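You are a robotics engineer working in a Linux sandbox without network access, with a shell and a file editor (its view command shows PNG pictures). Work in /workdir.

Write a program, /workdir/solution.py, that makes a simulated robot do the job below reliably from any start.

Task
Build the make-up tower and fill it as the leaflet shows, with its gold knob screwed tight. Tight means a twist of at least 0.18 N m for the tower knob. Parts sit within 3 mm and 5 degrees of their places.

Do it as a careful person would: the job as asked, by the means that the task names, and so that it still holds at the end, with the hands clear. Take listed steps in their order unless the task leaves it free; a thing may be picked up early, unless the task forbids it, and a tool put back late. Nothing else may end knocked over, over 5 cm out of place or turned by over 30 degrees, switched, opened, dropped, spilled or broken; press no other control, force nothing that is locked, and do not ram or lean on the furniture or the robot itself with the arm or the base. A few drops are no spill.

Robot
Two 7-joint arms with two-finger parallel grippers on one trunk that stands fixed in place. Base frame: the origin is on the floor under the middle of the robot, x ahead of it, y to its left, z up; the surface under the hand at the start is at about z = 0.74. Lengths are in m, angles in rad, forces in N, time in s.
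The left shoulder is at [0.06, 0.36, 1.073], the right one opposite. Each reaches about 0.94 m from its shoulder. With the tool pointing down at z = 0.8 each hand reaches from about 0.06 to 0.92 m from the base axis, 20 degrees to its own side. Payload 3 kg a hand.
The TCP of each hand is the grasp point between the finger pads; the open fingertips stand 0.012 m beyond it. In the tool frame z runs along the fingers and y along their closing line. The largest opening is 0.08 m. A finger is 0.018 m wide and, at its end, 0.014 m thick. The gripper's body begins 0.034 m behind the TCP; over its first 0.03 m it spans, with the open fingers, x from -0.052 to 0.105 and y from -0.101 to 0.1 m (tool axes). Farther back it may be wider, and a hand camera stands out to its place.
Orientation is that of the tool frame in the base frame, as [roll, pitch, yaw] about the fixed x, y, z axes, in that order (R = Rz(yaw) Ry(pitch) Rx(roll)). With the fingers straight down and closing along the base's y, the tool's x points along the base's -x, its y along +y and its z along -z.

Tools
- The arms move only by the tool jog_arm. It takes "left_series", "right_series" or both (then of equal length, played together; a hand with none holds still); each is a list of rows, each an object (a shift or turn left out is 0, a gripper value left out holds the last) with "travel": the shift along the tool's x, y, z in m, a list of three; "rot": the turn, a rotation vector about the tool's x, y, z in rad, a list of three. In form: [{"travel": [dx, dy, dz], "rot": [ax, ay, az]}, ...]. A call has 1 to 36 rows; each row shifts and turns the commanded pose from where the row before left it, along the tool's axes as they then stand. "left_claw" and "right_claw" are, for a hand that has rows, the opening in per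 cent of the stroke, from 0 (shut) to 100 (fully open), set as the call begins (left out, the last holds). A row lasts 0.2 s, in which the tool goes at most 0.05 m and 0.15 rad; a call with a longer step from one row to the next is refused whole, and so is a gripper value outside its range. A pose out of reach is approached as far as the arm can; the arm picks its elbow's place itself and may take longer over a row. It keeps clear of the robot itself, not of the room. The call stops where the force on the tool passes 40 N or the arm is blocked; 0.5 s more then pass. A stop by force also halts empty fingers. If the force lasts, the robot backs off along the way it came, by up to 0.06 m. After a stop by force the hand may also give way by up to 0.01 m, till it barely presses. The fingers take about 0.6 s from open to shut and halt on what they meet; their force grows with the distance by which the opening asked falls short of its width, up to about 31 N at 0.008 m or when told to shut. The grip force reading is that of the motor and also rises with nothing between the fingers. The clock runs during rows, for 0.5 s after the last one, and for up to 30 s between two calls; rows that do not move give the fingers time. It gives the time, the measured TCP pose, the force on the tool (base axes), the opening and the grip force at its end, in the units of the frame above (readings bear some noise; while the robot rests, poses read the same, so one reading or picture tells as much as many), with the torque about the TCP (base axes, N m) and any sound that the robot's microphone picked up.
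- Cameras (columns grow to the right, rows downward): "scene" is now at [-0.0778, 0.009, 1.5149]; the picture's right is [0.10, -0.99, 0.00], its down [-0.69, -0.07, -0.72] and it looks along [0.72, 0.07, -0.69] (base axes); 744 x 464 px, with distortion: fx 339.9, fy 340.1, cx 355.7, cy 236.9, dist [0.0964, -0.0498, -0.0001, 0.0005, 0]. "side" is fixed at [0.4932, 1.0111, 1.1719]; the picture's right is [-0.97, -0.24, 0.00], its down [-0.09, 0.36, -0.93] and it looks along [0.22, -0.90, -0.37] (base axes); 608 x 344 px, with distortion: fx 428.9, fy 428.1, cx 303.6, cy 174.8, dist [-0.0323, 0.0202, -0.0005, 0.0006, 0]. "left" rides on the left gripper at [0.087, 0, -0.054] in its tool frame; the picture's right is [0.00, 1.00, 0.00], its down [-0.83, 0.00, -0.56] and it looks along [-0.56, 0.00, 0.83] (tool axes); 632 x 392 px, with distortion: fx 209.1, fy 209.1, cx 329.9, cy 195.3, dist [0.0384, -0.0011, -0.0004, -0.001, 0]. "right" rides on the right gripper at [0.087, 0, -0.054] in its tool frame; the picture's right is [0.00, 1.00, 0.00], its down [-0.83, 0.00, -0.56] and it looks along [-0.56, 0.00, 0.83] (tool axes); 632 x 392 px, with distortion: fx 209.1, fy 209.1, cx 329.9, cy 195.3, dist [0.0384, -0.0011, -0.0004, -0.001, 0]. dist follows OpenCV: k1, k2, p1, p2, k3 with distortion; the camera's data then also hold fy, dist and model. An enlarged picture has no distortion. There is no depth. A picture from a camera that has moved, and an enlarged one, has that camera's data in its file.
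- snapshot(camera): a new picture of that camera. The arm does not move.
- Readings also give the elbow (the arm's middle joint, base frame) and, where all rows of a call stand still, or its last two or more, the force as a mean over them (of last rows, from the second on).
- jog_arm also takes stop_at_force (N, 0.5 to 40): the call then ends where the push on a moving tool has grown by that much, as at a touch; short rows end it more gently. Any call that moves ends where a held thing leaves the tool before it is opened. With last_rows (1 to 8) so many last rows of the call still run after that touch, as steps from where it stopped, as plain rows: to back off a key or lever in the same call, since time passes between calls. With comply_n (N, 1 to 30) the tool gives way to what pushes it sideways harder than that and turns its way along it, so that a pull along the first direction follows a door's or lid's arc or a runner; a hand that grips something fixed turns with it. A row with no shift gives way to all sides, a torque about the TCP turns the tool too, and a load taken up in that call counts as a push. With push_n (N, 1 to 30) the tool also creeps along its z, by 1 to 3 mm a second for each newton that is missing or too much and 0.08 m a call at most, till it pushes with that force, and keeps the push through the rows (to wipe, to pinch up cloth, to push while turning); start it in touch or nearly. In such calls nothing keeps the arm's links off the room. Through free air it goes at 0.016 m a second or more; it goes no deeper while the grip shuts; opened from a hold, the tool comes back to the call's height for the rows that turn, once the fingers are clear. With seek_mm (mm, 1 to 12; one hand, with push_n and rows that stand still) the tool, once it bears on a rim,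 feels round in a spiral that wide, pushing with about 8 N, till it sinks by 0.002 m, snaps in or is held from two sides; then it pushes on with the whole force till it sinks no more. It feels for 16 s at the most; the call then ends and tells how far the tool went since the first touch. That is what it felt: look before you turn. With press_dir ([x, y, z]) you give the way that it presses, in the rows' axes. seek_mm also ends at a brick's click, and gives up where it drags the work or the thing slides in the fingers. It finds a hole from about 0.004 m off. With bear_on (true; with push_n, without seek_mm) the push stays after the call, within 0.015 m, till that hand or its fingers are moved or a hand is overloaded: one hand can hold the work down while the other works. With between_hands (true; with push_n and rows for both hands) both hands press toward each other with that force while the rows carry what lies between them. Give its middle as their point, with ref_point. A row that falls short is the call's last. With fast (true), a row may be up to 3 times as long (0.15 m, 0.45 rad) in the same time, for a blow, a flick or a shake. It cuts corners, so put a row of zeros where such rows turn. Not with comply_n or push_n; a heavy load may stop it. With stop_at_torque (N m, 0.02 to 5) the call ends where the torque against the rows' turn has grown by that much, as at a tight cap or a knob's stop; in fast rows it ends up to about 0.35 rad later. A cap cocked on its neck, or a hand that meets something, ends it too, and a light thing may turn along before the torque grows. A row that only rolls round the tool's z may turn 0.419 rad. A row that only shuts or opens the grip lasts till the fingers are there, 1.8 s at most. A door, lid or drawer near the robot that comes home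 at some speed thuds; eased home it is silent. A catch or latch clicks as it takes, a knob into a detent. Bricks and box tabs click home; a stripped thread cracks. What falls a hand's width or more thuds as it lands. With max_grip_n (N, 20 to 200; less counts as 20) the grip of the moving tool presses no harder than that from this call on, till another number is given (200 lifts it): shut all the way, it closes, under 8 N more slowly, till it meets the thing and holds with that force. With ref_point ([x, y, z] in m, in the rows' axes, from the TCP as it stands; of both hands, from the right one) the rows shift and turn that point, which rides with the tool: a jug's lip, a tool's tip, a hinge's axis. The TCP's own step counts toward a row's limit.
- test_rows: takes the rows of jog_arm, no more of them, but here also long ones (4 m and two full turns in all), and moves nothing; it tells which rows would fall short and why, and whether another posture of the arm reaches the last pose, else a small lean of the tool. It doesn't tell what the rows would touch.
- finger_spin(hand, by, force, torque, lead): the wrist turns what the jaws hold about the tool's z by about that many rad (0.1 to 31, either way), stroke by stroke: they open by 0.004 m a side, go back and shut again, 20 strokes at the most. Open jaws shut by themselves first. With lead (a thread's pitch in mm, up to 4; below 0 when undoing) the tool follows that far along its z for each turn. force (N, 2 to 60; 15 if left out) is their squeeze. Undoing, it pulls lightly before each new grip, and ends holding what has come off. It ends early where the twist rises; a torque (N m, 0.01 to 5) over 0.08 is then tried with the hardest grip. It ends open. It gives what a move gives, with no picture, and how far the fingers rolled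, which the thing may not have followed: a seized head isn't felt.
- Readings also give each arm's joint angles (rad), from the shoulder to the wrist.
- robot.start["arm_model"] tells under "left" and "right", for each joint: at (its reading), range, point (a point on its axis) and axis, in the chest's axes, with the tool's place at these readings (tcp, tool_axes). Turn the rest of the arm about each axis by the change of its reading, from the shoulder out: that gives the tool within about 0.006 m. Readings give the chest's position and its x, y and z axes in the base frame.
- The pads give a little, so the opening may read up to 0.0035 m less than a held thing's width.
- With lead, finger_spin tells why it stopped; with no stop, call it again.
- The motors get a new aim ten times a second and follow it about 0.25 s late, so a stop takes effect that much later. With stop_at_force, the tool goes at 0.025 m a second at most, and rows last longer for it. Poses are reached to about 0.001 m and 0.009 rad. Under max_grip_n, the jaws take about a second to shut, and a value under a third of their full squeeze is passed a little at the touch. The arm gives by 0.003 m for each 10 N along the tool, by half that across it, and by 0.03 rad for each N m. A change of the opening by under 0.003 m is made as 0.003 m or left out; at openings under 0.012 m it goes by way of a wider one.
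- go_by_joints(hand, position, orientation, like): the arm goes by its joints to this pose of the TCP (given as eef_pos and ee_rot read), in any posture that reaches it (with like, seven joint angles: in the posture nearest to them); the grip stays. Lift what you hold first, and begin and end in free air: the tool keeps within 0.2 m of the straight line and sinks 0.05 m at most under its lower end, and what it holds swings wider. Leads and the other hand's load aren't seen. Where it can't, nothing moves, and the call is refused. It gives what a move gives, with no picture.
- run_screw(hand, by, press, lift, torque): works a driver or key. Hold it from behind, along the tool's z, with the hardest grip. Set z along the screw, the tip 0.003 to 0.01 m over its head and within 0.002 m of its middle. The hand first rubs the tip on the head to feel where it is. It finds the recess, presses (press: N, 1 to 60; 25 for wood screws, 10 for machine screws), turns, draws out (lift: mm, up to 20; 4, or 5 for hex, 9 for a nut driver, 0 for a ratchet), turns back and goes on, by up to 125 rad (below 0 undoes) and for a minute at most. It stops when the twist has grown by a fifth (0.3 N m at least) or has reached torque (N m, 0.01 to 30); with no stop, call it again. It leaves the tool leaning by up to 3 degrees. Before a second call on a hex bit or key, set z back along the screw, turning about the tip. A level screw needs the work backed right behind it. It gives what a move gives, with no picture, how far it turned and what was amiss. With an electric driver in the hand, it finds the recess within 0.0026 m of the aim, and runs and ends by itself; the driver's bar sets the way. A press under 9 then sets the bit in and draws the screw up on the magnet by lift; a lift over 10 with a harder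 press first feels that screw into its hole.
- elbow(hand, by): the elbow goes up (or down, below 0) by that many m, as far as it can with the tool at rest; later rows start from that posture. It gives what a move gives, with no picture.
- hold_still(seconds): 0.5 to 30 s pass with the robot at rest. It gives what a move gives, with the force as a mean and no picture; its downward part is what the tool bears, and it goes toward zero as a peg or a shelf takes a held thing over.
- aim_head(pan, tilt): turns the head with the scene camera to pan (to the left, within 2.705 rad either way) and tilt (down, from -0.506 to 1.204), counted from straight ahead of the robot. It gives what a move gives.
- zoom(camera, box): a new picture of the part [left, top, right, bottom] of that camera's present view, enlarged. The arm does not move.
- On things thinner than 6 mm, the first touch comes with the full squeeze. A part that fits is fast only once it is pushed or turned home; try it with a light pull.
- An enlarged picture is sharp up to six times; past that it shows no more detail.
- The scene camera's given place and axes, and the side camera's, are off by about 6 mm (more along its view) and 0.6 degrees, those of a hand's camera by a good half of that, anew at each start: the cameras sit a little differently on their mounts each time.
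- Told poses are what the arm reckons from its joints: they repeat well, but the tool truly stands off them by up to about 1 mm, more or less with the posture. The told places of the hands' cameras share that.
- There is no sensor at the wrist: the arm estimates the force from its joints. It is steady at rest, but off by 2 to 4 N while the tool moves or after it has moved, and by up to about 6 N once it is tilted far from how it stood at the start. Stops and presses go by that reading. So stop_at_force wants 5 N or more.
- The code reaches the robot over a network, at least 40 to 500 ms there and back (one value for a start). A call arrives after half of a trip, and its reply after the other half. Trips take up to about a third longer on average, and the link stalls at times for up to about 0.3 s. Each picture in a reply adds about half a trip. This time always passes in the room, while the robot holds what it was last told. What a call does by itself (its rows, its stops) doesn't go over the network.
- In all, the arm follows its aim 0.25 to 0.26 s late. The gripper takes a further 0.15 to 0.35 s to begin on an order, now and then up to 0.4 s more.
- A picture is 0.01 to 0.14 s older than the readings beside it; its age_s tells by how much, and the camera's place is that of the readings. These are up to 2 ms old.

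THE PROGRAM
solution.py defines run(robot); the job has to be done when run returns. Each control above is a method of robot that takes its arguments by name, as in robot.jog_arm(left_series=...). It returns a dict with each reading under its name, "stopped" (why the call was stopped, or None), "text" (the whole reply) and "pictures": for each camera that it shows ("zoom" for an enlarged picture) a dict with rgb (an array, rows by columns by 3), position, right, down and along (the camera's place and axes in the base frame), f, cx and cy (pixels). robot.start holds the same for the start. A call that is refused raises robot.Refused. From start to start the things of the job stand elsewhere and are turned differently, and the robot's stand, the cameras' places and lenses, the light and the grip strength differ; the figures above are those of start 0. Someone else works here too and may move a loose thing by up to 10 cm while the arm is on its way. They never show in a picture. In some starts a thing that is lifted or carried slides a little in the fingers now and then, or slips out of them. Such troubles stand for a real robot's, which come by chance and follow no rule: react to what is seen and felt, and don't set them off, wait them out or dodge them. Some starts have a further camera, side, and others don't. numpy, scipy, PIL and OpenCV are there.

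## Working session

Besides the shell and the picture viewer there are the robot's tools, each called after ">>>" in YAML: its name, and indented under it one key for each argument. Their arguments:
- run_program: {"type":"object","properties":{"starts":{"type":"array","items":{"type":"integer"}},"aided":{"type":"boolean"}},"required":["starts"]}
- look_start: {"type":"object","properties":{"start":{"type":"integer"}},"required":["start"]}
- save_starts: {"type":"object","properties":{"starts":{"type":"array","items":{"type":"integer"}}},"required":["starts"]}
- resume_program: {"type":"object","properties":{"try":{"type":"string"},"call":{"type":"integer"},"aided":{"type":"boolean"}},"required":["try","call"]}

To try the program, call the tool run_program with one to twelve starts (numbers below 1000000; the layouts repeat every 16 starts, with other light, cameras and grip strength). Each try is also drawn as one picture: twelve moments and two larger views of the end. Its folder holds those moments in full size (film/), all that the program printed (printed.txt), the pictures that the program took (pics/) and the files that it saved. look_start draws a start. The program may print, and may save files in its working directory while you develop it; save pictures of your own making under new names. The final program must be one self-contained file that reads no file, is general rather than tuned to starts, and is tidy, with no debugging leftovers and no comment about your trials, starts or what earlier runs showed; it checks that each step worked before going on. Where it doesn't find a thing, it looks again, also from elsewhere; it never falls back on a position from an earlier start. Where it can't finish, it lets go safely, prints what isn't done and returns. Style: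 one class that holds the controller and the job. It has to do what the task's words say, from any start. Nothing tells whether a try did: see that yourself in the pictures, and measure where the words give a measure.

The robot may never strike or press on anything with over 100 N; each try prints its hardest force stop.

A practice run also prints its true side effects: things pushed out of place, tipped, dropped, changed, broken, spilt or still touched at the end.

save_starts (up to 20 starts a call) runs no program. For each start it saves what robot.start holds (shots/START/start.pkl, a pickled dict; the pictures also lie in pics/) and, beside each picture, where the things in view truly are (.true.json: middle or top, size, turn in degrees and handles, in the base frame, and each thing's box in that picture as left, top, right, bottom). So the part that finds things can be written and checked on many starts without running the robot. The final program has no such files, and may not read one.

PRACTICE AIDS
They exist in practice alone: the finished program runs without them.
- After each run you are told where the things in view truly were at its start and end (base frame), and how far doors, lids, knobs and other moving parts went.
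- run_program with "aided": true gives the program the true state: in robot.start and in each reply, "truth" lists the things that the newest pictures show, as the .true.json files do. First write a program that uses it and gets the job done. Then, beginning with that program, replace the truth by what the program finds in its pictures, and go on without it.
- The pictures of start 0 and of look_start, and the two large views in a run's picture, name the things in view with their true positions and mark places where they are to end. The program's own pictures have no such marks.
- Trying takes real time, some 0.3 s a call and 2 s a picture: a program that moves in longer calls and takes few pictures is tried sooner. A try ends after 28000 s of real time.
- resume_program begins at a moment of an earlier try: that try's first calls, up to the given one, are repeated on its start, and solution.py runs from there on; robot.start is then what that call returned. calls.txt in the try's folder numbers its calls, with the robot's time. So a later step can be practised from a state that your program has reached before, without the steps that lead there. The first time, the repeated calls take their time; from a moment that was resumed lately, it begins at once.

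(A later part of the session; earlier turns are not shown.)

```bash
cd /workdir && cat src/a_shapes.py
```

```text
"""Builds the make-up tower of the leaflet and fills it.

Every part has a model made of drums and slabs. The hand cameras find the parts by matching the
models' colours and then fit their edges; the same models tell where a hand has room. Lengths are
in mm throughout and are turned into metres only at the robot's controls.
"""
from itertools import product
from types import SimpleNamespace

import cv2
import numpy as np
from scipy.spatial import ConvexHull, cKDTree
from scipy.spatial.transform import Rotation

QUARTER = np.pi / 2
TURN = 2 * np.pi
UP = np.array([0.0, 0.0, 1.0])
TABLE_Z = 740.0


class Record(SimpleNamespace):
    """A bundle of named values that equals only itself."""
    __eq__, __ne__, __hash__ = object.__eq__, object.__ne__, object.__hash__


# ------------------------------------------------------------------ poses (4 x 4 matrices)

def pose_of(position=(0, 0, 0), rotation=None):
    pose = np.eye(4)
    pose[:3, 3] = position
    if rotation is not None:
        pose[:3, :3] = rotation
    return pose


def rotation_of(vector):
    return cv2.Rodrigues(np.asarray(vector, float))[0]


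def vector_of(rotation):
    return Rotation.from_matrix(rotation).as_rotvec()


def about_z(angle):
    return rotation_of([0, 0, angle])


def shifted(pose, by):
    return pose_of(pose[:3, 3] + by, pose[:3, :3])


def inverse(pose):
    return np.linalg.inv(pose)


def apply(pose, points):
    return points @ pose[:3, :3].T + pose[:3, 3]


def distance(pose, other):
    return np.linalg.norm(pose[:3, 3] - other[:3, 3])


def angle_between(pose, other):
    return np.linalg.norm(vector_of(pose[:3, :3].T @ other[:3, :3]))


def heading(pose):
    """The turn of a pose about the vertical, read from its y axis."""
    return np.arctan2(-pose[0, 1], pose[1, 1])


def lean(pose):
    """How far a part's own z axis is from the vertical."""
    return np.arccos(np.clip(pose[2, 2], -1, 1))


def wrap(angle, period=TURN):
    return (angle + period / 2) % period - period / 2


def polar(radius, angle):
    return np.stack([radius * np.cos(angle), radius * np.sin(angle)], -1)


def cell_centres(low, high, step):
    count = max(1, int(round((high - low) / step)))
    return low + (high - low) * (np.arange(count) + 0.5) / count


def lattice(*axes):
    return np.stack(np.meshgrid(*axes, indexing='ij'), -1).reshape(-1, len(axes))


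# ------------------------------------------------------------------ models of the parts

# Each paint's range in brightness, redness and yellowness, as logarithms relative to the table.
PAINTS = {
    'table': ((-0.60, 0.30), (-0.03, 0.03), (-0.03, 0.03)),
    'white': ((-0.60, 0.80), (0.11, 0.22), (-0.12, -0.03)),
    'copper': ((-0.65, 0.35), (0.25, 0.52), (0.05, 0.27)),
    'mint': ((-0.80, 0.10), (-0.16, -0.05), (-0.03, 0.04)),
    'brown': ((-1.00, -0.20), (0.30, 0.70), (0.06, 0.32)),
    'black': ((-2.50, -0.85), (0.00, 0.25), (-0.20, 0.10)),
    'gold': ((-0.90, 0.40), (0.15, 0.45), (0.30, 1.20)),
    'pink': ((-0.70, 0.45), (0.25, 0.68), (-0.20, -0.08)),
    'wood': ((-0.80, 0.30), (0.22, 0.38), (0.10, 0.30)),
}
PAINT_INDEX = {name: i for i, name in enumerate(PAINTS)}


def drum(radius, z0, z1, paint, at=(0, 0), hole=0.0, taper=None, outline=False):
    """An upright cylinder, tube or cone; with outline its two contour lines count as edges."""
    return Record(round=True, radius=radius, top_radius=radius if taper is None else taper, z0=z0, z1=z1,
                  at=np.array(at, float), hole=hole, paint=paint, outline=outline)


def slab(xs, ys, zs, paint, turn=0.0):
    low, high = np.array([xs, ys, zs], float).T
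    return Record(round=False, low=low, high=high, axes=about_z(turn), paint=paint, outline=False)


def circle(radius, z, at=(0, 0), sign=0):
    """Edge samples as rows of point, tangent and sign (1: brighter inside, -1: darker inside)."""
    count = int(np.clip(radius * 1.5, 28, 72))
    angles = cell_centres(0, TURN, TURN / count)
    one = np.ones((count, 1))
    return np.hstack([polar(radius, angles) + at, z * one, polar(1, angles + QUARTER), 0 * one, sign * one])


def line(start, end, turn=0.0, sign=0, count=5):
    start, end = about_z(turn) @ start, about_z(turn) @ end
    points = start + (end - start) * np.linspace(0.15, 0.85, count)[:, None]
    tangent = (end - start) / np.linalg.norm(end - start)
    return np.hstack([points, np.tile([*tangent, sign], (count, 1))])


def rectangle(x0, x1, half, z, turn=0.0, sign=0, counts=(5, 5)):
    corners = [(x0, -half, z), (x1, -half, z), (x1, half, z), (x0, half, z)]
    return np.vstack([line(corners[i], corners[(i + 1) % 4], turn, sign, counts[i % 2]) for i in range(4)])


def peg_edges(z0, z1):
    uprights = [line((7.75, 7.75, z0), (7.75, 7.75, z1), k * QUARTER) for k in range(4)]
    return [rectangle(-8, 8, 8, z0), rectangle(-8, 8, 8, z1), *uprights]


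def rounded_corner(side, y):
    a = np.linspace(0.2, 1.37, 5)
    return np.c_[side * (23.2 + 11.8 * np.cos(a)), 0 * a + y, 33.6 + 11.8 * np.sin(a),
                 -side * np.sin(a), 0 * a, np.cos(a), 0 * a]


def surface(solid, step):
    """Samples of a solid's outside as rows of point, normal and area."""
    faces = []
    if solid.round:
        around = cell_centres(0, TURN, min(step / solid.radius, TURN / 12))
        angle, z = lattice(around, cell_centres(solid.z0, solid.z1, step)).T
        slope = (solid.top_radius - solid.radius) / (solid.z1 - solid.z0)
        radius, slant = solid.radius + slope * (z - solid.z0), np.hypot(1, slope)
        area = TURN * radius * slant * (solid.z1 - solid.z0) / len(z)
        faces.append(np.c_[polar(radius, angle) + solid.at, z, polar(1 / slant, angle), 0 * z - slope / slant, area])
        for outer, level, facing in ((solid.top_radius, solid.z1, 1), (solid.radius, solid.z0, -1)):
            radii = cell_centres(solid.hole, outer, step)
            for radius in radii:
                angle = cell_centres(0, TURN, min(step / radius, TURN / 6))
                area = TURN * radius * (outer - solid.hole) / len(radii) / len(angle)
                faces.append(np.c_[polar(radius, angle) + solid.at, np.tile([level, 0, 0, facing, area], (len(angle), 1))])
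        return np.vstack(faces)
    size = solid.high - solid.low
    for axis in range(3):
        for level, facing in ((solid.low[axis], -1), (solid.high[axis], 1)):
            points = lattice(*[[level] if k == axis else cell_centres(solid.low[k], solid.high[k], step) for k in range(3)])
            rest = [*(facing * solid.axes[:, axis]), size.prod() / size[axis] / len(points)]
            faces.append(np.c_[points @ solid.axes.T, np.tile(rest, (len(points), 1))])
    return np.vstack(faces)


def corners(solid):
    """Points whose convex hull is the solid."""
    if not solid.round:
        return lattice(*zip(solid.low, solid.high)) @ solid.axes.T
    angles = cell_centres(0, TURN, TURN / 24)
    return np.vstack([np.c_[polar(radius, angles) + solid.at, np.full(24, z)]
                      for radius, z in ((solid.radius, solid.z0), (solid.top_radius, solid.z1))])


def blocked(solids, points, eye, skin=0.15):
    """Which of the points the solids hide from the eye; all are in the solids' own frame."""
    rays = eye - points
    rays[np.abs(rays) < 1e-9] = 1e-9
    hidden = np.zeros(len(points), bool)
    for solid in solids:
        if solid.round:
            ends = (np.array([[solid.z0 + skin], [solid.z1 - skin]]) - points[:, 2]) / rays[:, 2]
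            first, last = np.maximum(ends.min(0), 0), np.minimum(ends.max(0), 1)
            slope = (solid.top_radius - solid.radius) / (solid.z1 - solid.z0)
            wall, widening = solid.radius - skin + slope * (points[:, 2] - solid.z0), slope * rays[:, 2]
            offset = points[:, :2] - solid.at
            a, b, c = (rays[:, :2] ** 2).sum(1), (offset * rays[:, :2]).sum(1), (offset ** 2).sum(1)
            nearest = np.clip((wall * widening - b) / (a - widening ** 2 + 1e-12), first, last)
            along = np.array([first, last, nearest])
            squared = (a * along + 2 * b) * along + c
            hit = (last > first) & (squared < (wall + widening * along) ** 2).any(0)
            hidden |= hit & (squared.max(0) > (solid.hole + skin) ** 2) if solid.hole else hit
        else:
            bounds = np.array([[solid.low + skin], [solid.high - skin]])
            ends = (bounds - points @ solid.axes) / (rays @ solid.axes + 1e-12)
            hidden |= np.maximum(ends.min(0).max(1), 0) < np.minimum(ends.max(0).min(1), 1)
    return hidden


def model(solids, edges, period=0.0, step=5.0, shoulders=()):
    """A part's model. period is the turn after which it looks the same again (0: any turn);
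    shoulders are a plate's rounded corners as x, z and radius."""
    skin = np.vstack([np.c_[rows, np.full(len(rows), PAINT_INDEX[solid.paint])]
                      for solid in solids for rows in [surface(solid, step)]])
    hull = np.vstack([corners(solid) for solid in solids])
    return Record(solids=solids, edges=np.vstack(edges), skin=skin, hull=hull, period=period, shoulders=shoulders,
                  paints=sorted({PAINT_INDEX[solid.paint] for solid in solids}),
                  radius=np.linalg.norm(hull[:, :2], axis=1).max(), height=hull[:, 2].max(),
                  centre=UP * np.average(skin[:, 2], weights=skin[:, 6]), mean_area=ConvexHull(hull).area / 4)


AXES = [k * QUARTER for k in range(4)]
RINGS = [polar(66.0, angle + QUARTER / 2) for angle in AXES]
CUPS = [polar(34.6, angle) for angle in AXES]
SLOT_WALLS = np.array([(-5.7, -1.5), (1.5, 5.7)])
RACK_PLACES = [np.array([0, y, 8]) for y in (-52.5, -17.5, 17.5, 52.5)]

MODELS = {
    'base': model(
        [drum(109.8, 0, 12, 'white'), drum(109.8, 11, 26, 'copper', hole=104), slab((-8, 8), (-8, 8), (12, 32.3), 'white'),
         *[drum(24.7, 12, 18.3, 'white', at, hole=22) for at in RINGS],
         *[slab((27.3, 104), wall, (12, 21), 'white', turn) for turn in AXES for wall in SLOT_WALLS]],
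        [circle(109.8, 26), circle(103.6, 12, sign=1), rectangle(-8, 8, 8, 32.3, sign=1),
         *[circle(radius, z, at, sign) for at in RINGS for radius, z, sign in ((24.7, 18.9, 1), (21.75, 17.8, -1))],
         *[rectangle(27.3, 105, 5.6, 22.2, turn, 1, (12, 2)) for turn in AXES],
         *[rectangle(30.3, 101.7, 2.4, 21, turn, -1, (12, 1)) for turn in AXES]],
        QUARTER, 18),
    'pot': model(
        [drum(21, 0, 28, 'mint', outline=True), drum(21.5, 28, 38.5, 'copper', outline=True),
         drum(21.5, 38.5, 40, 'copper', taper=20)],
        [circle(21, 1.5), circle(21.5, 28), circle(21.5, 38.5), circle(20, 40)], step=7),
    'divider': model(
        [slab((-35, 35), (-1.95, 1.95), (0, 35), 'pink'), slab((-23.2, 23.2), (-1.95, 1.95), (35, 45.4), 'pink')],
        [rows for y in (-1.95, 1.95) for rows in (
            line((-30, y, 45.4), (30, y, 45.4), count=12), line((-40, y, 0), (40, y, 0), count=12),
            line((-35, y, -4), (-35, y, 39), count=9), line((35, y, -4), (35, y, 39), count=9),
            rounded_corner(-1, y), rounded_corner(1, y))] + [line((x, -1.5, 0), (x, 1.5, 0)) for x in (-35, 35)],
        np.pi, 8, [(-23.2, 33.6, 11.8), (23.2, 33.6, 11.8)]),
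    'rack': model(
        [slab((-45, 45), (-70, 70), (0, 8), 'wood'),
         *[slab((-39.5, 39.5), y + wall, (8, 17.5), 'wood') for _, y, _ in RACK_PLACES for wall in SLOT_WALLS]],
        [rectangle(-44.9, 44.9, 69.9, 7.9, counts=(12, 18))], np.pi, 14),
    'column': model(
        [drum(16, 0, 70, 'copper', outline=True), slab((-7.9, 7.9), (-7.9, 7.9), (70, 86.5), 'white')],
        [circle(16, 0.3), circle(16, 70), *peg_edges(70, 86.5)], QUARTER, 7),
    'large tier': model(
        [drum(87.9, 0, 6, 'white'), drum(87.7, 5, 15.3, 'copper', hole=83.4), drum(16, 6, 62, 'copper', outline=True),
         slab((-7.9, 7.9), (-7.9, 7.9), (62, 89.5), 'white'), drum(4, 89.5, 102.5, 'white', outline=True),
         *[drum(16.7, 6, 15.2, 'white', at, hole=14.7) for at in RINGS]],
        [circle(87.7, 15.3), circle(83.4, 6, sign=1), circle(87.9, 0.2), circle(16, 6), circle(16, 62), *peg_edges(62, 89.5),
         *[circle(radius, z, at, sign) for at in RINGS for radius, z, sign in ((16.7, 15.2, 1), (14, 14.2, -1))]],
        QUARTER, 14),
    'bottle': model(
        [drum(13.5, 0, 11, 'brown', outline=True), drum(13.5, 11, 28, 'white', outline=True), drum(13.5, 28, 32, 'brown'),
         drum(13.5, 32, 38, 'brown', taper=8), drum(8, 38, 52, 'white', outline=True), drum(8, 52, 54, 'white', taper=6)],
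        [circle(13.5, 1), circle(13.5, 11), circle(13.5, 28), circle(13.5, 32), circle(8, 38), circle(8, 52), circle(6, 54)]),
    'small tier': model(
        [drum(49, 0, 5, 'white'), drum(15, 5, 30, 'copper', outline=True),
         *[drum(13, 5, 15.6, 'copper', at, hole=10.5) for at in CUPS]],
        [circle(49, 5, sign=1), circle(15, 5), circle(15, 30), rectangle(-8.35, 8.35, 8.35, 30, sign=-1),
         *[circle(radius, z, at) for at in CUPS for radius, z in ((13, 15.6), (13, 5), (10.5, 5), (10.5, 14.9))]],
        QUARTER, 8),
    'knob': model(
        [drum(14.7, 0, 17.5, 'gold', outline=True), drum(14.7, 17.5, 22, 'gold', taper=11)],
        [circle(14.7, 1.4), circle(11, 22)]),
    'lipstick': model(
        [drum(9.8, 0, 25, 'black', outline=True), drum(10, 25, 28.7, 'gold'), drum(10, 28.7, 66, 'black', outline=True),
         drum(10, 66, 68, 'black', taper=8)],
        [circle(9.8, 0.5), circle(10, 25), circle(10, 28.7), circle(10, 66), circle(8, 68)]),
}


def placed(solid, pose):
    """A solid after a shift and a turn about the vertical."""
    if solid.round:
        *at, z = apply(pose, np.r_[solid.at, 0])
        return drum(solid.radius, solid.z0 + z, solid.z1 + z, solid.paint, at, solid.hole, solid.top_radius, solid.outline)
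    turn = heading(pose) + heading(solid.axes)
    by = pose[:3, 3] @ about_z(turn)
    return slab(*zip(solid.low + by, solid.high + by), solid.paint, turn)


def assembly(parts, period=TURN):
    """One model of several upright parts, each given as its model and its pose."""
    solids = [placed(solid, pose) for shape, pose in parts for solid in shape.solids]
    edges = [np.c_[apply(pose, shape.edges[:, :3]), shape.edges[:, 3:6] @ pose[:3, :3].T, shape.edges[:, 6]] for shape, pose in parts]
    return model(solids, edges, period, 14)


def loaded_rack(places):
    """The model of the rack with dividers in these of its places."""
    dividers = [(MODELS['divider'], pose_of(place)) for place in places]
    return assembly([(MODELS['rack'], np.eye(4)), *dividers], TURN if len(places) % len(RACK_PLACES) else np.pi)


def hand_solids(gap):
    """What of a hand its own camera sees, in the tool frame."""
    half = gap / 2
    fingers = [slab((-width, width), sorted((side * (half + inner), side * (half + outer))), zs, 'black')
               for side in (-1, 1) for width, inner, outer, zs in ((9.5, -0.3, 15, (-9, 10.5)), (11.5, 1, 28, (-40, -5)))]
    return [*fingers, slab((-34, 34), (-104, 104), (-100, -33), 'white')]
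```

```bash
cd /workdir && cat src/b_vision.py
```

```text
# ------------------------------------------------------------------ pictures

def make_view(picture, hand):
    """A picture of a hand's camera, with the tool's pose and opening at that moment."""
    return Record(hand=hand, tool=hand.tool, gap=hand.gap, paints=None,
                  image=cv2.GaussianBlur(picture['rgb'].astype(np.float32), (0, 0), 0.8),
                  focal=picture['f'], centre=np.array([picture['cx'], picture['cy']]) - 0.5)


def camera_of(view):
    return view.tool @ view.hand.mount


def project(view, points):
    """Pixels and depths of points; those behind the camera land far outside the picture."""
    seen = apply(inverse(camera_of(view)), points)
    depth = np.maximum(seen[..., 2], 1e-3)
    return seen[..., :2] / depth[..., None] * view.focal + view.centre, depth


def inside(view, pixels, border=0):
    rows, columns = view.image.shape[:2]
    return ((pixels >= border) & (pixels <= [columns - 1 - border, rows - 1 - border])).all(-1)


def lookup(view, table, pixels, layers=Ellipsis):
    """The entries of a per-pixel table at the pixels, which are kept within the picture."""
    rows, columns = view.image.shape[:2]
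    index = np.clip(pixels + 0.5, 0, [columns - 1, rows - 1]).astype(int)
    return table[index[..., 1], index[..., 0], layers]


def paints_of(view):
    """For each pixel and paint: 1 where the colour is that paint's, down to -1 where it is not."""
    if view.paints is None:
        red, green, blue = np.moveaxis(np.log((view.image + 6) / (view.hand.table_colour + 6)), -1, 0)
        features = (red + green + blue) / 3, red - green, green - blue
        layers = []
        for ranges in PAINTS.values():
            miss = sum((np.clip(value, *span) - value) ** 2 / scale ** 2
                       for value, span, scale in zip(features, ranges, (0.2, 0.05, 0.05)))
            layers.append(2 * np.exp(-miss) - 1)
        view.paints = np.stack(layers, -1).astype(np.float32)
    return view.paints


def silhouette(view, body, grow=0.0):
    """For each pixel, the top of the highest of a body's solids, grown by so many mm, that covers it; else 0."""
    solids, pose = body
    tops = np.zeros(view.image.shape[:2], np.float32)
    for points in sorted((apply(pose, corners(solid)) for solid in solids), key=lambda points: points[:, 2].max()):
        pixels, depth = project(view, points)
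        if depth.min() > 5:
            hull = cv2.convexHull(np.round(pixels).astype(np.int32))
            cv2.fillConvexPoly(tops, hull, points[:, 2].max())
            cv2.polylines(tops, [hull], True, points[:, 2].max(), 1 + int(2 * grow * view.focal / depth.mean()))
    return tops


def own_hand(view):
    return hand_solids(view.gap), view.tool


def body_of(thing):
    return thing.model.solids, thing.pose


def unhidden(view, points, bodies):
    """Which points none of the bodies hides from the view."""
    seen, eye = np.ones(len(points), bool), camera_of(view)[:3, 3]
    for solids, pose in bodies:
        back = inverse(pose)
        seen[seen] = ~blocked(solids, apply(back, points[seen]), apply(back, eye))
    return seen


def visible(view, points, bodies):
    """Which points lie in the picture and are hidden neither by the bodies nor by the hand."""
    seen = inside(view, project(view, points)[0], 4)
    seen[seen] = unhidden(view, points[seen], [own_hand(view), *bodies])
    return seen


def in_front(view, shape, pose, others):
    """The bodies of those other things that may hide some of a part from this view."""
    eye = camera_of(view)[:3, 3]

    def cone(model_, pose_):
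        ray = apply(pose_, UP * model_.height / 2) - eye
        length = np.linalg.norm(ray)
        return ray / length, np.arcsin(min(1, np.hypot(model_.radius, model_.height / 2) / length))

    ray, spread = cone(shape, pose)
    cones = [cone(other.model, other.pose) for other in others]
    return [body_of(other) for other, (other_ray, other_spread) in zip(others, cones)
            if np.arccos(np.clip(ray @ other_ray, -1, 1)) < spread + other_spread]


# ------------------------------------------------------------------ fitting a model's edges

def grazing_points(centre, radius, eye):
    """Where the eye's rays touch a circle."""
    toward = eye - centre
    spread = np.arccos(min(1, radius / max(np.hypot(*toward), 1e-6)))
    return centre + polar(radius, np.arctan2(toward[1], toward[0]) + np.array([-spread, spread]))


def edge_samples(view, shape, pose, others):
    """The points, tangents and signs of a part's edges that the view shows."""
    eye = apply(inverse(pose), camera_of(view)[:3, 3])
    rows = [shape.edges]
    for solid in shape.solids:
        if solid.outline:
            rows += [line((x, y, solid.z0), (x, y, solid.z1), count=3 + int((solid.z1 - solid.z0) / 5))
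                     for x, y in grazing_points(solid.at, solid.radius, eye[:2])]
    for *centre, radius in shape.shoulders:
        rows += [line((x, -1.5, z), (x, 1.5, z)) for x, z in grazing_points(np.array(centre), radius, eye[::2])]
    rows = np.vstack(rows)
    points = apply(pose, rows[:, :3])
    seen = visible(view, points, [(shape.solids, pose), *in_front(view, shape, pose, others)])
    return points[seen], rows[seen, 3:6] @ pose[:3, :3].T, rows[seen, 6]


def edges_in_picture(view, points, tangents):
    """The pixels of edge samples, their normals in the picture and the pixels to a millimetre there."""
    pixels, depth = project(view, points)
    along = project(view, points + 0.1 * tangents)[0] - pixels
    normals = along[:, ::-1] * [1, -1] / (np.linalg.norm(along, axis=1, keepdims=True) + 1e-9)
    return pixels, normals, view.focal / np.median(depth)


def edge_slopes(view, pixels, normals, signs, reach):
    """The picture's slope along each sample's normal, in half pixels out to reach on both sides."""
    steps = np.arange(-round(reach) - 1.5, round(reach) + 1.51, 0.5)
    across = normals[:, None] * steps[None, :, None]
    profile = 0
    for aside in (-1.5, 0, 1.5):
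        at = ((pixels + aside * normals[:, ::-1] * [-1, 1])[:, None] + across).astype(np.float32)
        profile = profile + cv2.remap(view.image, at, None, cv2.INTER_CUBIC, borderMode=cv2.BORDER_REPLICATE) / 3
    change = profile[:, 2:] - profile[:, :-2]
    return steps[1:-1], np.linalg.norm(change, axis=2) * (change.sum(2) * signs[:, None] >= 0)


def common_shift(view, pixels, normals, signs, reach):
    """The shift in the picture, up to reach pixels, that lays most of the samples onto edges."""
    steps, slope = edge_slopes(view, pixels, normals, signs, reach)
    spacing = max(1.0, reach / 12)
    merit = cv2.blur(np.sqrt(np.minimum(slope, 40)).astype(np.float32), (1 + 2 * int(spacing), 1))
    axis = np.arange(-int(reach / spacing), int(reach / spacing) + 1) * spacing
    shifts = lattice(axis, axis)
    shifts = shifts[np.linalg.norm(shifts, axis=1) <= reach]
    index = np.round(2 * (shifts @ normals.T - steps[0])).astype(int)
    return shifts[merit[np.arange(len(pixels)), index].sum(1).argmax()]


def nearest_edges(view, pixels, normals, signs, reach):
    """For each sample, the offset along its normal to the likeliest edge, and that edge's contrast."""
    steps, slope = edge_slopes(view, pixels, normals, signs, reach)
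    before, middle, after, steps = slope[:, :-2], slope[:, 1:-1], slope[:, 2:], steps[1:-1]
    peaks = (middle >= after) & (middle > before) & (middle > 3)
    merit = peaks * np.sqrt(middle) * np.exp(-0.5 * (steps / (0.6 * reach)) ** 2)
    best = np.arange(len(pixels)), merit.argmax(1)
    bend = np.minimum(before[best] - 2 * middle[best] + after[best], -1e-6)
    return steps[best[1]] + 0.25 * np.clip((before[best] - after[best]) / bend, -1, 1), middle[best] * peaks[best]


def edge_equations(view, points, tangents, signs, reach):
    """Matches edge samples within reach (mm). Gives how each match's offset (pixels) changes with a
    shift of its point, the offsets, their weights and whether each sample lies on an edge."""
    pixels, normals, scale = edges_in_picture(view, points, tangents)
    shift = common_shift(view, pixels, normals, signs, min(reach * scale, 90)) if reach > 2 else np.zeros(2)
    play = np.clip(min(reach, 2) * scale, 2, 20)
    own, contrast = nearest_edges(view, pixels + shift, normals, signs, play)
    offsets = own + normals @ shift
    in_camera = np.c_[normals * view.focal, -((pixels - view.centre) * normals).sum(1)] / project(view, points)[1][:, None]
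    weights = 4 * np.minimum(contrast / 15, 1) / (1 + (own / (0.3 * play)) ** 2)
    on_edge = (contrast > 0) & (np.abs(offsets) < max(1.0, 0.35 * scale))
    return in_camera @ camera_of(view)[:3, :3].T, offsets, weights, on_edge


def twist_rows(gradients, points, pose):
    """How the offsets change with a shift and a turn of the points, in the axes of the pose."""
    return np.hstack([gradients @ pose[:3, :3], np.cross(points - pose[:3, 3], gradients) @ pose[:3, :3]])


def twisted(pose, twist):
    return pose @ pose_of(twist[:3], rotation_of(twist[3:]))


def fit_edges(shape, pose, views, others, freedom, reaches=(3, 2, 1.2, 0.7, 0.5), frame=None):
    """Moves a model onto the edges in the views. freedom is the expected spread of the shift and the
    turn in the axes of frame (the base's, at the part). Gives the pose, the share of the visible
    edge samples that lie on edges, and their number."""
    frame = pose_of(pose[:3, 3]) if frame is None else frame
    relative, twist = inverse(frame) @ pose, np.zeros(6)
    stiffness = 1 / (np.array(freedom, float) + 1e-6) ** 2
    on_edge = []
    for reach in reaches:
        matrix, vector, on_edge = np.diag(stiffness), -stiffness * twist, []
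        for view in views:
            points, tangents, signs = edge_samples(view, shape, pose, others)
            if len(points) > 3:
                gradients, offsets, weights, hits = edge_equations(view, points, tangents, signs, reach)
                rows = twist_rows(gradients, points, twisted(frame, twist))
                matrix, vector = matrix + rows.T @ (rows * weights[:, None]), vector + rows.T @ (weights * offsets)
                on_edge += list(hits)
        twist = twist + np.linalg.solve(matrix, vector)
        pose = twisted(frame, twist) @ relative
    return Record(pose=pose, support=np.mean(on_edge) if on_edge else 0.0, count=len(on_edge))


def finger_edges(view):
    """The outline of the two dark pads, but for their gripping sides."""
    rows = []
    for side in (-1, 1):
        inner, outer = side * (view.gap / 2 + 1), side * (view.gap / 2 + 9.5)
        rows += [line((8.8, inner, 9.4), (8.8, outer - side, 9.4), sign=side, count=8),
                 line((8.8, outer, 9.4), (8.8, outer, -5.7), sign=side, count=12),
                 line((-8.8, outer - 2 * side, -5.55), (-8.8, inner, -5.55), sign=side, count=6)]
    rows = np.vstack(rows)
    return apply(view.tool, rows[:, :3]), rows[:, 3:6] @ view.tool[:3, :3].T, rows[:, 6]


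def fit_mount(hand, finger_views, views, shape, pose, others, reaches):
    """Finds how a hand's camera sits on its mount, from the pads and from one part seen from several
    sides; the arm's own small error is left free for each side. Sets hand.mount and gives the
    part's pose and the least share of edge samples that lie on edges in a view."""
    spread = [5, 5, 5, 0.008, 0.008, 0.008, 10, 10, 2, 0.001, 0.001, 0.1] + [0.25] * 3 * len(views)
    stiffness, state = 1 / np.array(spread) ** 2, np.zeros(len(spread))
    error = inverse(hand.told_mount) @ hand.mount
    state[:6] = *error[:3, 3], *vector_of(error[:3, :3])
    for reach in reaches:
        matrix, vector, support = np.diag(stiffness), -stiffness * state, []
        for i, view in enumerate([*views, *finger_views]):
            own = slice(12 + 3 * i, 15 + 3 * i)
            part = shifted(twisted(pose, state[6:12]), state[own]) if i < len(views) else None
            points, tangents, signs = finger_edges(view) if part is None else edge_samples(view, shape, part, others)
            if len(points) < 4:
                continue
            gradients, offsets, weights, hits = edge_equations(view, points, tangents, signs, reach)
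            rows = np.zeros((len(points), len(state)))
            rows[:, :6] = -twist_rows(gradients, points, camera_of(view))
            if part is not None:
                rows[:, 6:12], rows[:, own] = twist_rows(gradients, points, part), gradients
            matrix, vector = matrix + rows.T @ (rows * weights[:, None]), vector + rows.T @ (weights * offsets)
            support.append(hits.mean())
        state = state + np.linalg.solve(matrix, vector)
        hand.mount = twisted(hand.told_mount, state[:6])
    return Record(pose=twisted(pose, state[6:12]), support=min(support))


def rough_mount(hand, finger_views):
    """Shifts hand.mount so that it lays the pads' outlines best onto the views."""
    samples = [finger_edges(view) for view in finger_views]

    def merit(shift):
        hand.mount, total = hand.told_mount @ pose_of(shift), 0
        for view, (points, tangents, signs) in zip(finger_views, samples):
            pixels, normals, scale = edges_in_picture(view, points, tangents)
            total += np.sqrt(edge_slopes(view, pixels, normals, signs, scale)[1].max(1)).sum()
        return total

    sideways, along = np.arange(-10, 10.1, 2), np.arange(-18, 18.1, 3)
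    hand.mount = hand.told_mount @ pose_of(max(lattice(sideways, sideways, along), key=merit))


# ------------------------------------------------------------------ finding parts by their colours

def table_colour(views):
    """The colour that most of the work area has in these views."""
    spots = lattice(np.arange(560, 950, 10.0), np.arange(-500, 500, 10.0), [TABLE_Z])
    colours = np.vstack([lookup(view, view.image, project(view, spots[visible(view, spots, [])])[0]) for view in views])
    tints = np.diff(np.log(colours + 6), axis=1)
    common = np.median(tints, axis=0)
    for width in (0.08, 0.05, 0.03):
        alike = np.linalg.norm(tints - common, axis=1) < width
        common = tints[alike].mean(0)
    return colours[alike].mean(0)


def skin_samples(view, shape, pose, others=()):
    """The visible points of a part's surface, their paints and the area that each shows to the view."""
    points, normals = apply(pose, shape.skin[:, :3]), shape.skin[:, 3:6] @ pose[:3, :3].T
    rays = camera_of(view)[:3, 3] - points
    areas = shape.skin[:, 6] * (normals * rays).sum(1) / np.linalg.norm(rays, axis=1)
    seen = areas > 0.2 * shape.skin[:, 6]
    bodies = [(shape.solids, pose), *in_front(view, shape, pose, others)]
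    seen[seen] = unhidden(view, (points + 0.3 * normals)[seen], bodies)
    return points[seen], shape.skin[seen, 7].astype(int), areas[seen]


def explained(view, things):
    """A mask of the pixels that the hand covers or that may well show one of the things. It holds
    the height below which something more may be hidden there, and 0 at all other pixels."""
    mask = silhouette(view, own_hand(view), 1)
    for thing in things:
        tops = silhouette(view, body_of(thing), 1.5)
        covered = tops > 0
        colours = paints_of(view)[covered]
        own, foreign = colours[:, thing.model.paints].max(1), np.delete(colours, [PAINT_INDEX['table'], *thing.model.paints], axis=1).max(1)
        heights = np.where(own > 0.5, tops[covered], np.inf)
        mask[covered] = np.maximum(mask[covered], np.where(foreign < np.maximum(0.3, own + 0.3), heights, 0))
    return mask


def matches_at(view, mask, points, table, layers=Ellipsis):
    """A table's colour matches at the points, and which of them tell something: a masked pixel
    only speaks against a point, and only if that is too high to be hidden."""
    pixels = project(view, points)[0]
    matches, cover = lookup(view, table, pixels, layers), lookup(view, mask, pixels)
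    return matches, inside(view, pixels) & ((cover == 0) | (matches < 0) & (points[..., 2] > cover + 1))


def colour_scores(shape, pose, shifts, views, masks, doubt=0.3):
    """How well a part's colours, and those of the table round it, match at each shift of the pose.
    doubt counts as so many more views that tell nothing either way."""
    middle = shifts.mean(0)
    pose, shifts = shifted(pose, middle), shifts - middle
    outward = np.c_[polar(1, cell_centres(0, TURN, TURN / 20)), np.zeros(20)]
    hull = apply(pose, shape.hull)
    halo = hull[(hull @ outward.T).argmax(0)] + 7 * outward
    halo[:, 2] = TABLE_Z
    total, evidence = np.zeros(len(shifts)), np.full(len(shifts), doubt)
    for view, mask in zip(views, masks):
        points, paints, areas = skin_samples(view, shape, pose)
        if not len(points):
            continue
        weights = areas / np.sqrt(np.bincount(paints, areas)[paints])
        weights /= weights.sum()
        ring = halo[unhidden(view, halo, [(shape.solids, pose)]) & (hull[:, 2].min() < TABLE_Z + 3)]
        points, paints = np.vstack([points, ring]), np.r_[paints, np.full(len(ring), PAINT_INDEX['table'])]
        weights = np.r_[weights, np.full(len(ring), 0.02)]
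        matches, telling = matches_at(view, mask, points + shifts[:, None], paints_of(view), paints)
        weights *= areas.sum() / shape.mean_area / weights.sum()
        total, evidence = total + (telling * matches) @ weights, evidence + telling @ weights
    return total / evidence


def colour_votes(shape, points, views, masks):
    """How many of the views show one of a part's paints at each point, less those that show something else."""
    return sum(np.prod(matches_at(view, mask, points, paints_of(view)[..., shape.paints].max(-1)), 0) for view, mask in zip(views, masks))


def best_apart(points, scores, apart, most):
    """The indices of the points with the highest scores that lie well apart."""
    scores, best = np.array(scores, float), []
    while len(best) < most and np.isfinite(scores).any():
        best.append(scores.argmax())
        scores[np.linalg.norm(points - points[best[-1]], axis=1) < apart] = -np.inf
    return best


def likely_places(shape, stances, area, views, masks, most):
    """Poses where a standing part may be, the likeliest first. stances are its poses at the origin."""
    step = 8.0 if shape.radius > 60 else 4.0
    spots = lattice(*[np.arange(low, high, step) for low, high in area], [0.0])
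    seeds = spots[colour_votes(shape, spots + apply(stances[0], shape.centre), views, masks) > 0.3]
    blocks = np.unique(seeds // 100, axis=0, return_inverse=True)[1].ravel()
    poses, scores = [], []
    for stance, block in product(stances, np.unique(blocks)):
        shifts = seeds[blocks == block]
        for score, shift in zip(colour_scores(shape, stance, shifts, views, masks), shifts):
            if score > 0.05:
                poses.append(shifted(stance, shift))
                scores.append(score)
    return [poses[i] for i in best_apart(np.array([pose[:3, 3] for pose in poses]), scores, 16, most)]


def likely_spots(shape, points, views, masks, most):
    """Those of the points round which the views show the most of a part's paints."""
    votes = colour_votes(shape, points, views, masks)
    points, votes = points[votes > 1], votes[votes > 1]
    clusters = cKDTree(points).query_ball_point(points, 20) if len(points) else []
    scores = [(votes[cluster] ** 2).sum() for cluster in clusters]
    return [np.average(points[clusters[i]], 0, votes[clusters[i]] ** 2) for i in best_apart(points, scores, 60, most)]


ON_TABLE = (6, 6, 0.2, 0.001, 0.001, 0.15)


def fit_turned(shape, pose, turns, views, others, reaches):
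    """The best of the fits that begin at these turns of a standing part."""
    fits = [fit_edges(shape, pose @ pose_of(rotation=about_z(turn)), views, others, ON_TABLE, reaches) for turn in turns]
    return max(fits, key=lambda fit: fit.support)


def fit_any_turn(shape, pose, views, others):
    """Fits a part whose turn about the vertical is known roughly or not at all."""
    span, step = {0: 0, QUARTER: QUARTER}.get(shape.period, 0.4), min(0.3, 12 / shape.radius)
    pose = fit_turned(shape, pose, cell_centres(-span / 2, span / 2, step), views, others, (8, 2, 1.2)).pose
    if shape.period:
        pose = fit_turned(shape, pose, np.linspace(-step, step, 7) / 2, views, others, (2, 1.2)).pose
    return fit_edges(shape, pose, views, others, ON_TABLE)


def colour_score(shape, pose, views, masks):
    return colour_scores(shape, pose, np.zeros((1, 3)), views, masks)[0]


def colour_match(thing, views, others):
    """From 1, where the views show a thing's colours at its pose, over 0, where it is hidden, down to -1."""
    total, evidence = 0, 0.06 * thing.model.skin[:, 6].sum()
    for view in views:
        points, paints, areas = skin_samples(view, thing.model, thing.pose, others)
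        pixels = project(view, points)[0]
        areas = areas * (inside(view, pixels) & (lookup(view, silhouette(view, own_hand(view), 2), pixels) == 0))
        total, evidence = total + areas @ lookup(view, paints_of(view), pixels, paints), evidence + areas.sum()
    return total / evidence


def attitudes_of(shape, step=0.4):
    """Rotations, about a step apart, that cover the ways in which a part can lie. Wide parts stay upright."""
    leans = np.linspace(0, np.pi, 1 + 2 * round(QUARTER / step))
    spins = cell_centres(0, shape.period, step if shape.period > QUARTER else QUARTER / 2)
    return [about_z(yaw) @ rotation_of([0, angle, 0]) @ about_z(spin) for angle in (leans if shape.radius < 40 else leans[:2])
            for yaw in cell_centres(0, TURN, step / max(np.sin(angle), 1e-6)) for spin in spins]


def occupancy(things, spot, reach, step=2.5):
    """A function that tells which points near a spot lie inside the things."""
    axis = np.arange(-reach, reach + 1, step)
    points = spot + lattice(axis, axis, axis)
    full = np.zeros(len(points), bool)
    for thing in things:
        own = apply(inverse(thing.pose), points)
        near = ((own > thing.model.hull.min(0)) & (own < thing.model.hull.max(0))).all(1)
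        full[near] |= blocked(thing.model.solids, own[near], own[near] + 0.01, skin=0.5)
    return lambda at: full[np.clip((at - spot + reach) / step + 0.5, 0, len(axis) - 1).astype(int) @ [len(axis) ** 2, len(axis), 1]]


def fit_freely(shape, poses, views, others, colour=lambda pose: 0):
    """The best of the fits that begin at the poses, and then at poses a hop away from the best so far.
    colour gives what the colours say for a pose."""
    def fit_from(pose):
        freedom = (4, 4, 4, 0.1, 0.1, 0.2 * (shape.period > 0))
        fit = fit_edges(shape, pose, views, others, freedom, (3, 2, 2, 1.2, 0.7, 0.5), pose @ middle)
        fit.colour = colour(fit.pose)
        fit.merit = fit.colour + fit.support
        return fit

    middle = pose_of(UP * shape.height / 2)
    hops = [twisted(middle, sign * twist) @ inverse(middle) for sign in (-1, 1) for twist in np.diag([6, 6, 6, 0.2, 0.2, 0.2])]
    hops.append(pose_of(UP * shape.height, np.diag([1, -1, -1])))
    best = max(map(fit_from, poses), key=lambda fit: fit.merit)
    for _ in range(4):
        DEV.tries.append(f'{best.pose[:3, 3].round()} {best.pose[:3, 2].round(2)} {best.colour:.2f} {best.support:.2f}')  #DEV
        fit = max((fit_from(best.pose @ hop) for hop in hops), key=lambda fit: fit.merit)
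        if fit.merit < best.merit + 0.03:
            break
        best = fit
    return best


def fit_any_attitude(shape, guess, views, others):
    """Fits a part that lies in any way near a guess at its pose: first, ever more finely, so that
    it covers the most of its colours without entering the other things, then by its edges."""
    def scores_at(pose, shifts, doubt):
        entering = occupied(apply(pose, shape.skin[::2, :3]) + shifts[:, None]).mean(1)
        return colour_scores(shape, pose, shifts, views, masks, doubt) - 6 * entering / (len(views) + doubt)

    def best_shift(centre, rotation, reach, count):
        pose = pose_of(centre - rotation @ shape.centre, rotation)
        shifts = lattice(*[np.linspace(-reach, reach, count)] * 3)
        shifts[:, 2] = np.maximum(shifts[:, 2], TABLE_Z - apply(pose, shape.hull)[:, 2].min())
        scores = scores_at(pose, shifts, 30)
        shift = shifts[scores.argmax()]
        return Record(score=scores.max(), pose=shifted(pose, shift), centre=centre + shift)

    def refined(start):
        for angle, axis in product((0.2, 0.1, 0.1, 0.05), np.eye(3)):
            start = max((best_shift(start.centre, rotation_of(turn * axis) @ start.pose[:3, :3], 20 * angle, 3)
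                         for turn in (0, -angle, angle)), key=lambda option: option.score)
        return start

    spot, masks = apply(guess, shape.centre), [explained(view, others) for view in views]
    occupied = occupancy(others, spot, shape.radius + 70)
    starts = sorted((best_shift(spot, rotation, 21, 7) for rotation in attitudes_of(shape)), key=lambda start: -start.score)
    poses = [guess, *[refined(start).pose for start in starts[:10]]]
    return fit_freely(shape, poses, views, others, lambda pose: scores_at(pose, np.zeros((1, 3)), 1.0)[0])


def is_convincing(fit):
    return fit.colour > 0.1 and fit.support > 0.4 and fit.colour + fit.support > 0.9


# ------------------------------------------------------------------ the table as a map

MAP_AREA = ((450, 1150), (-800, 850))
MAP_STEP = 5.0
MAP_SHAPE = tuple(int((high - low) / MAP_STEP) for low, high in MAP_AREA)
MAP_CELLS = lattice(*[cell_centres(low, high, MAP_STEP) for low, high in MAP_AREA], [TABLE_Z])


def strange_cells(view, things):
    """For each cell of the map: whether the view shows bare table there, and whether it shows
    something that is none of the things."""
    pixels = project(view, MAP_CELLS)[0]
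    telling = inside(view, pixels, 2) & (lookup(view, explained(view, things), pixels) == 0)
    bare = lookup(view, paints_of(view), pixels, PAINT_INDEX['table']) > -0.5
    return (telling & bare).reshape(MAP_SHAPE), (telling & ~bare).reshape(MAP_SHAPE)


def opened(cells, size):
    return cv2.morphologyEx(cells.astype(np.uint8), cv2.MORPH_OPEN, np.ones((size, size), np.uint8)).astype(bool)


def map_table(views, things):
    """Gives the cells that are table, and those of them on which something foreign stands."""
    bare, strange = np.any([strange_cells(view, things) for view in views], axis=0)
    _, labels, stats, _ = cv2.connectedComponentsWithStats(opened(bare, 3).astype(np.uint8))
    largest = labels == 1 + stats[1:, cv2.CC_STAT_AREA].argmax()
    top = np.zeros(MAP_SHAPE, np.uint8)
    cv2.fillConvexPoly(top, cv2.convexHull(cv2.findNonZero(largest.astype(np.uint8))), 1)
    known = np.zeros(len(MAP_CELLS), bool)
    for thing in things:
        known |= np.linalg.norm((MAP_CELLS - centre_of(thing))[:, :2], axis=1) < thing.model.radius + 20
    return top.astype(bool), opened(top.astype(bool) & strange & ~bare & ~known.reshape(MAP_SHAPE), 4)
```

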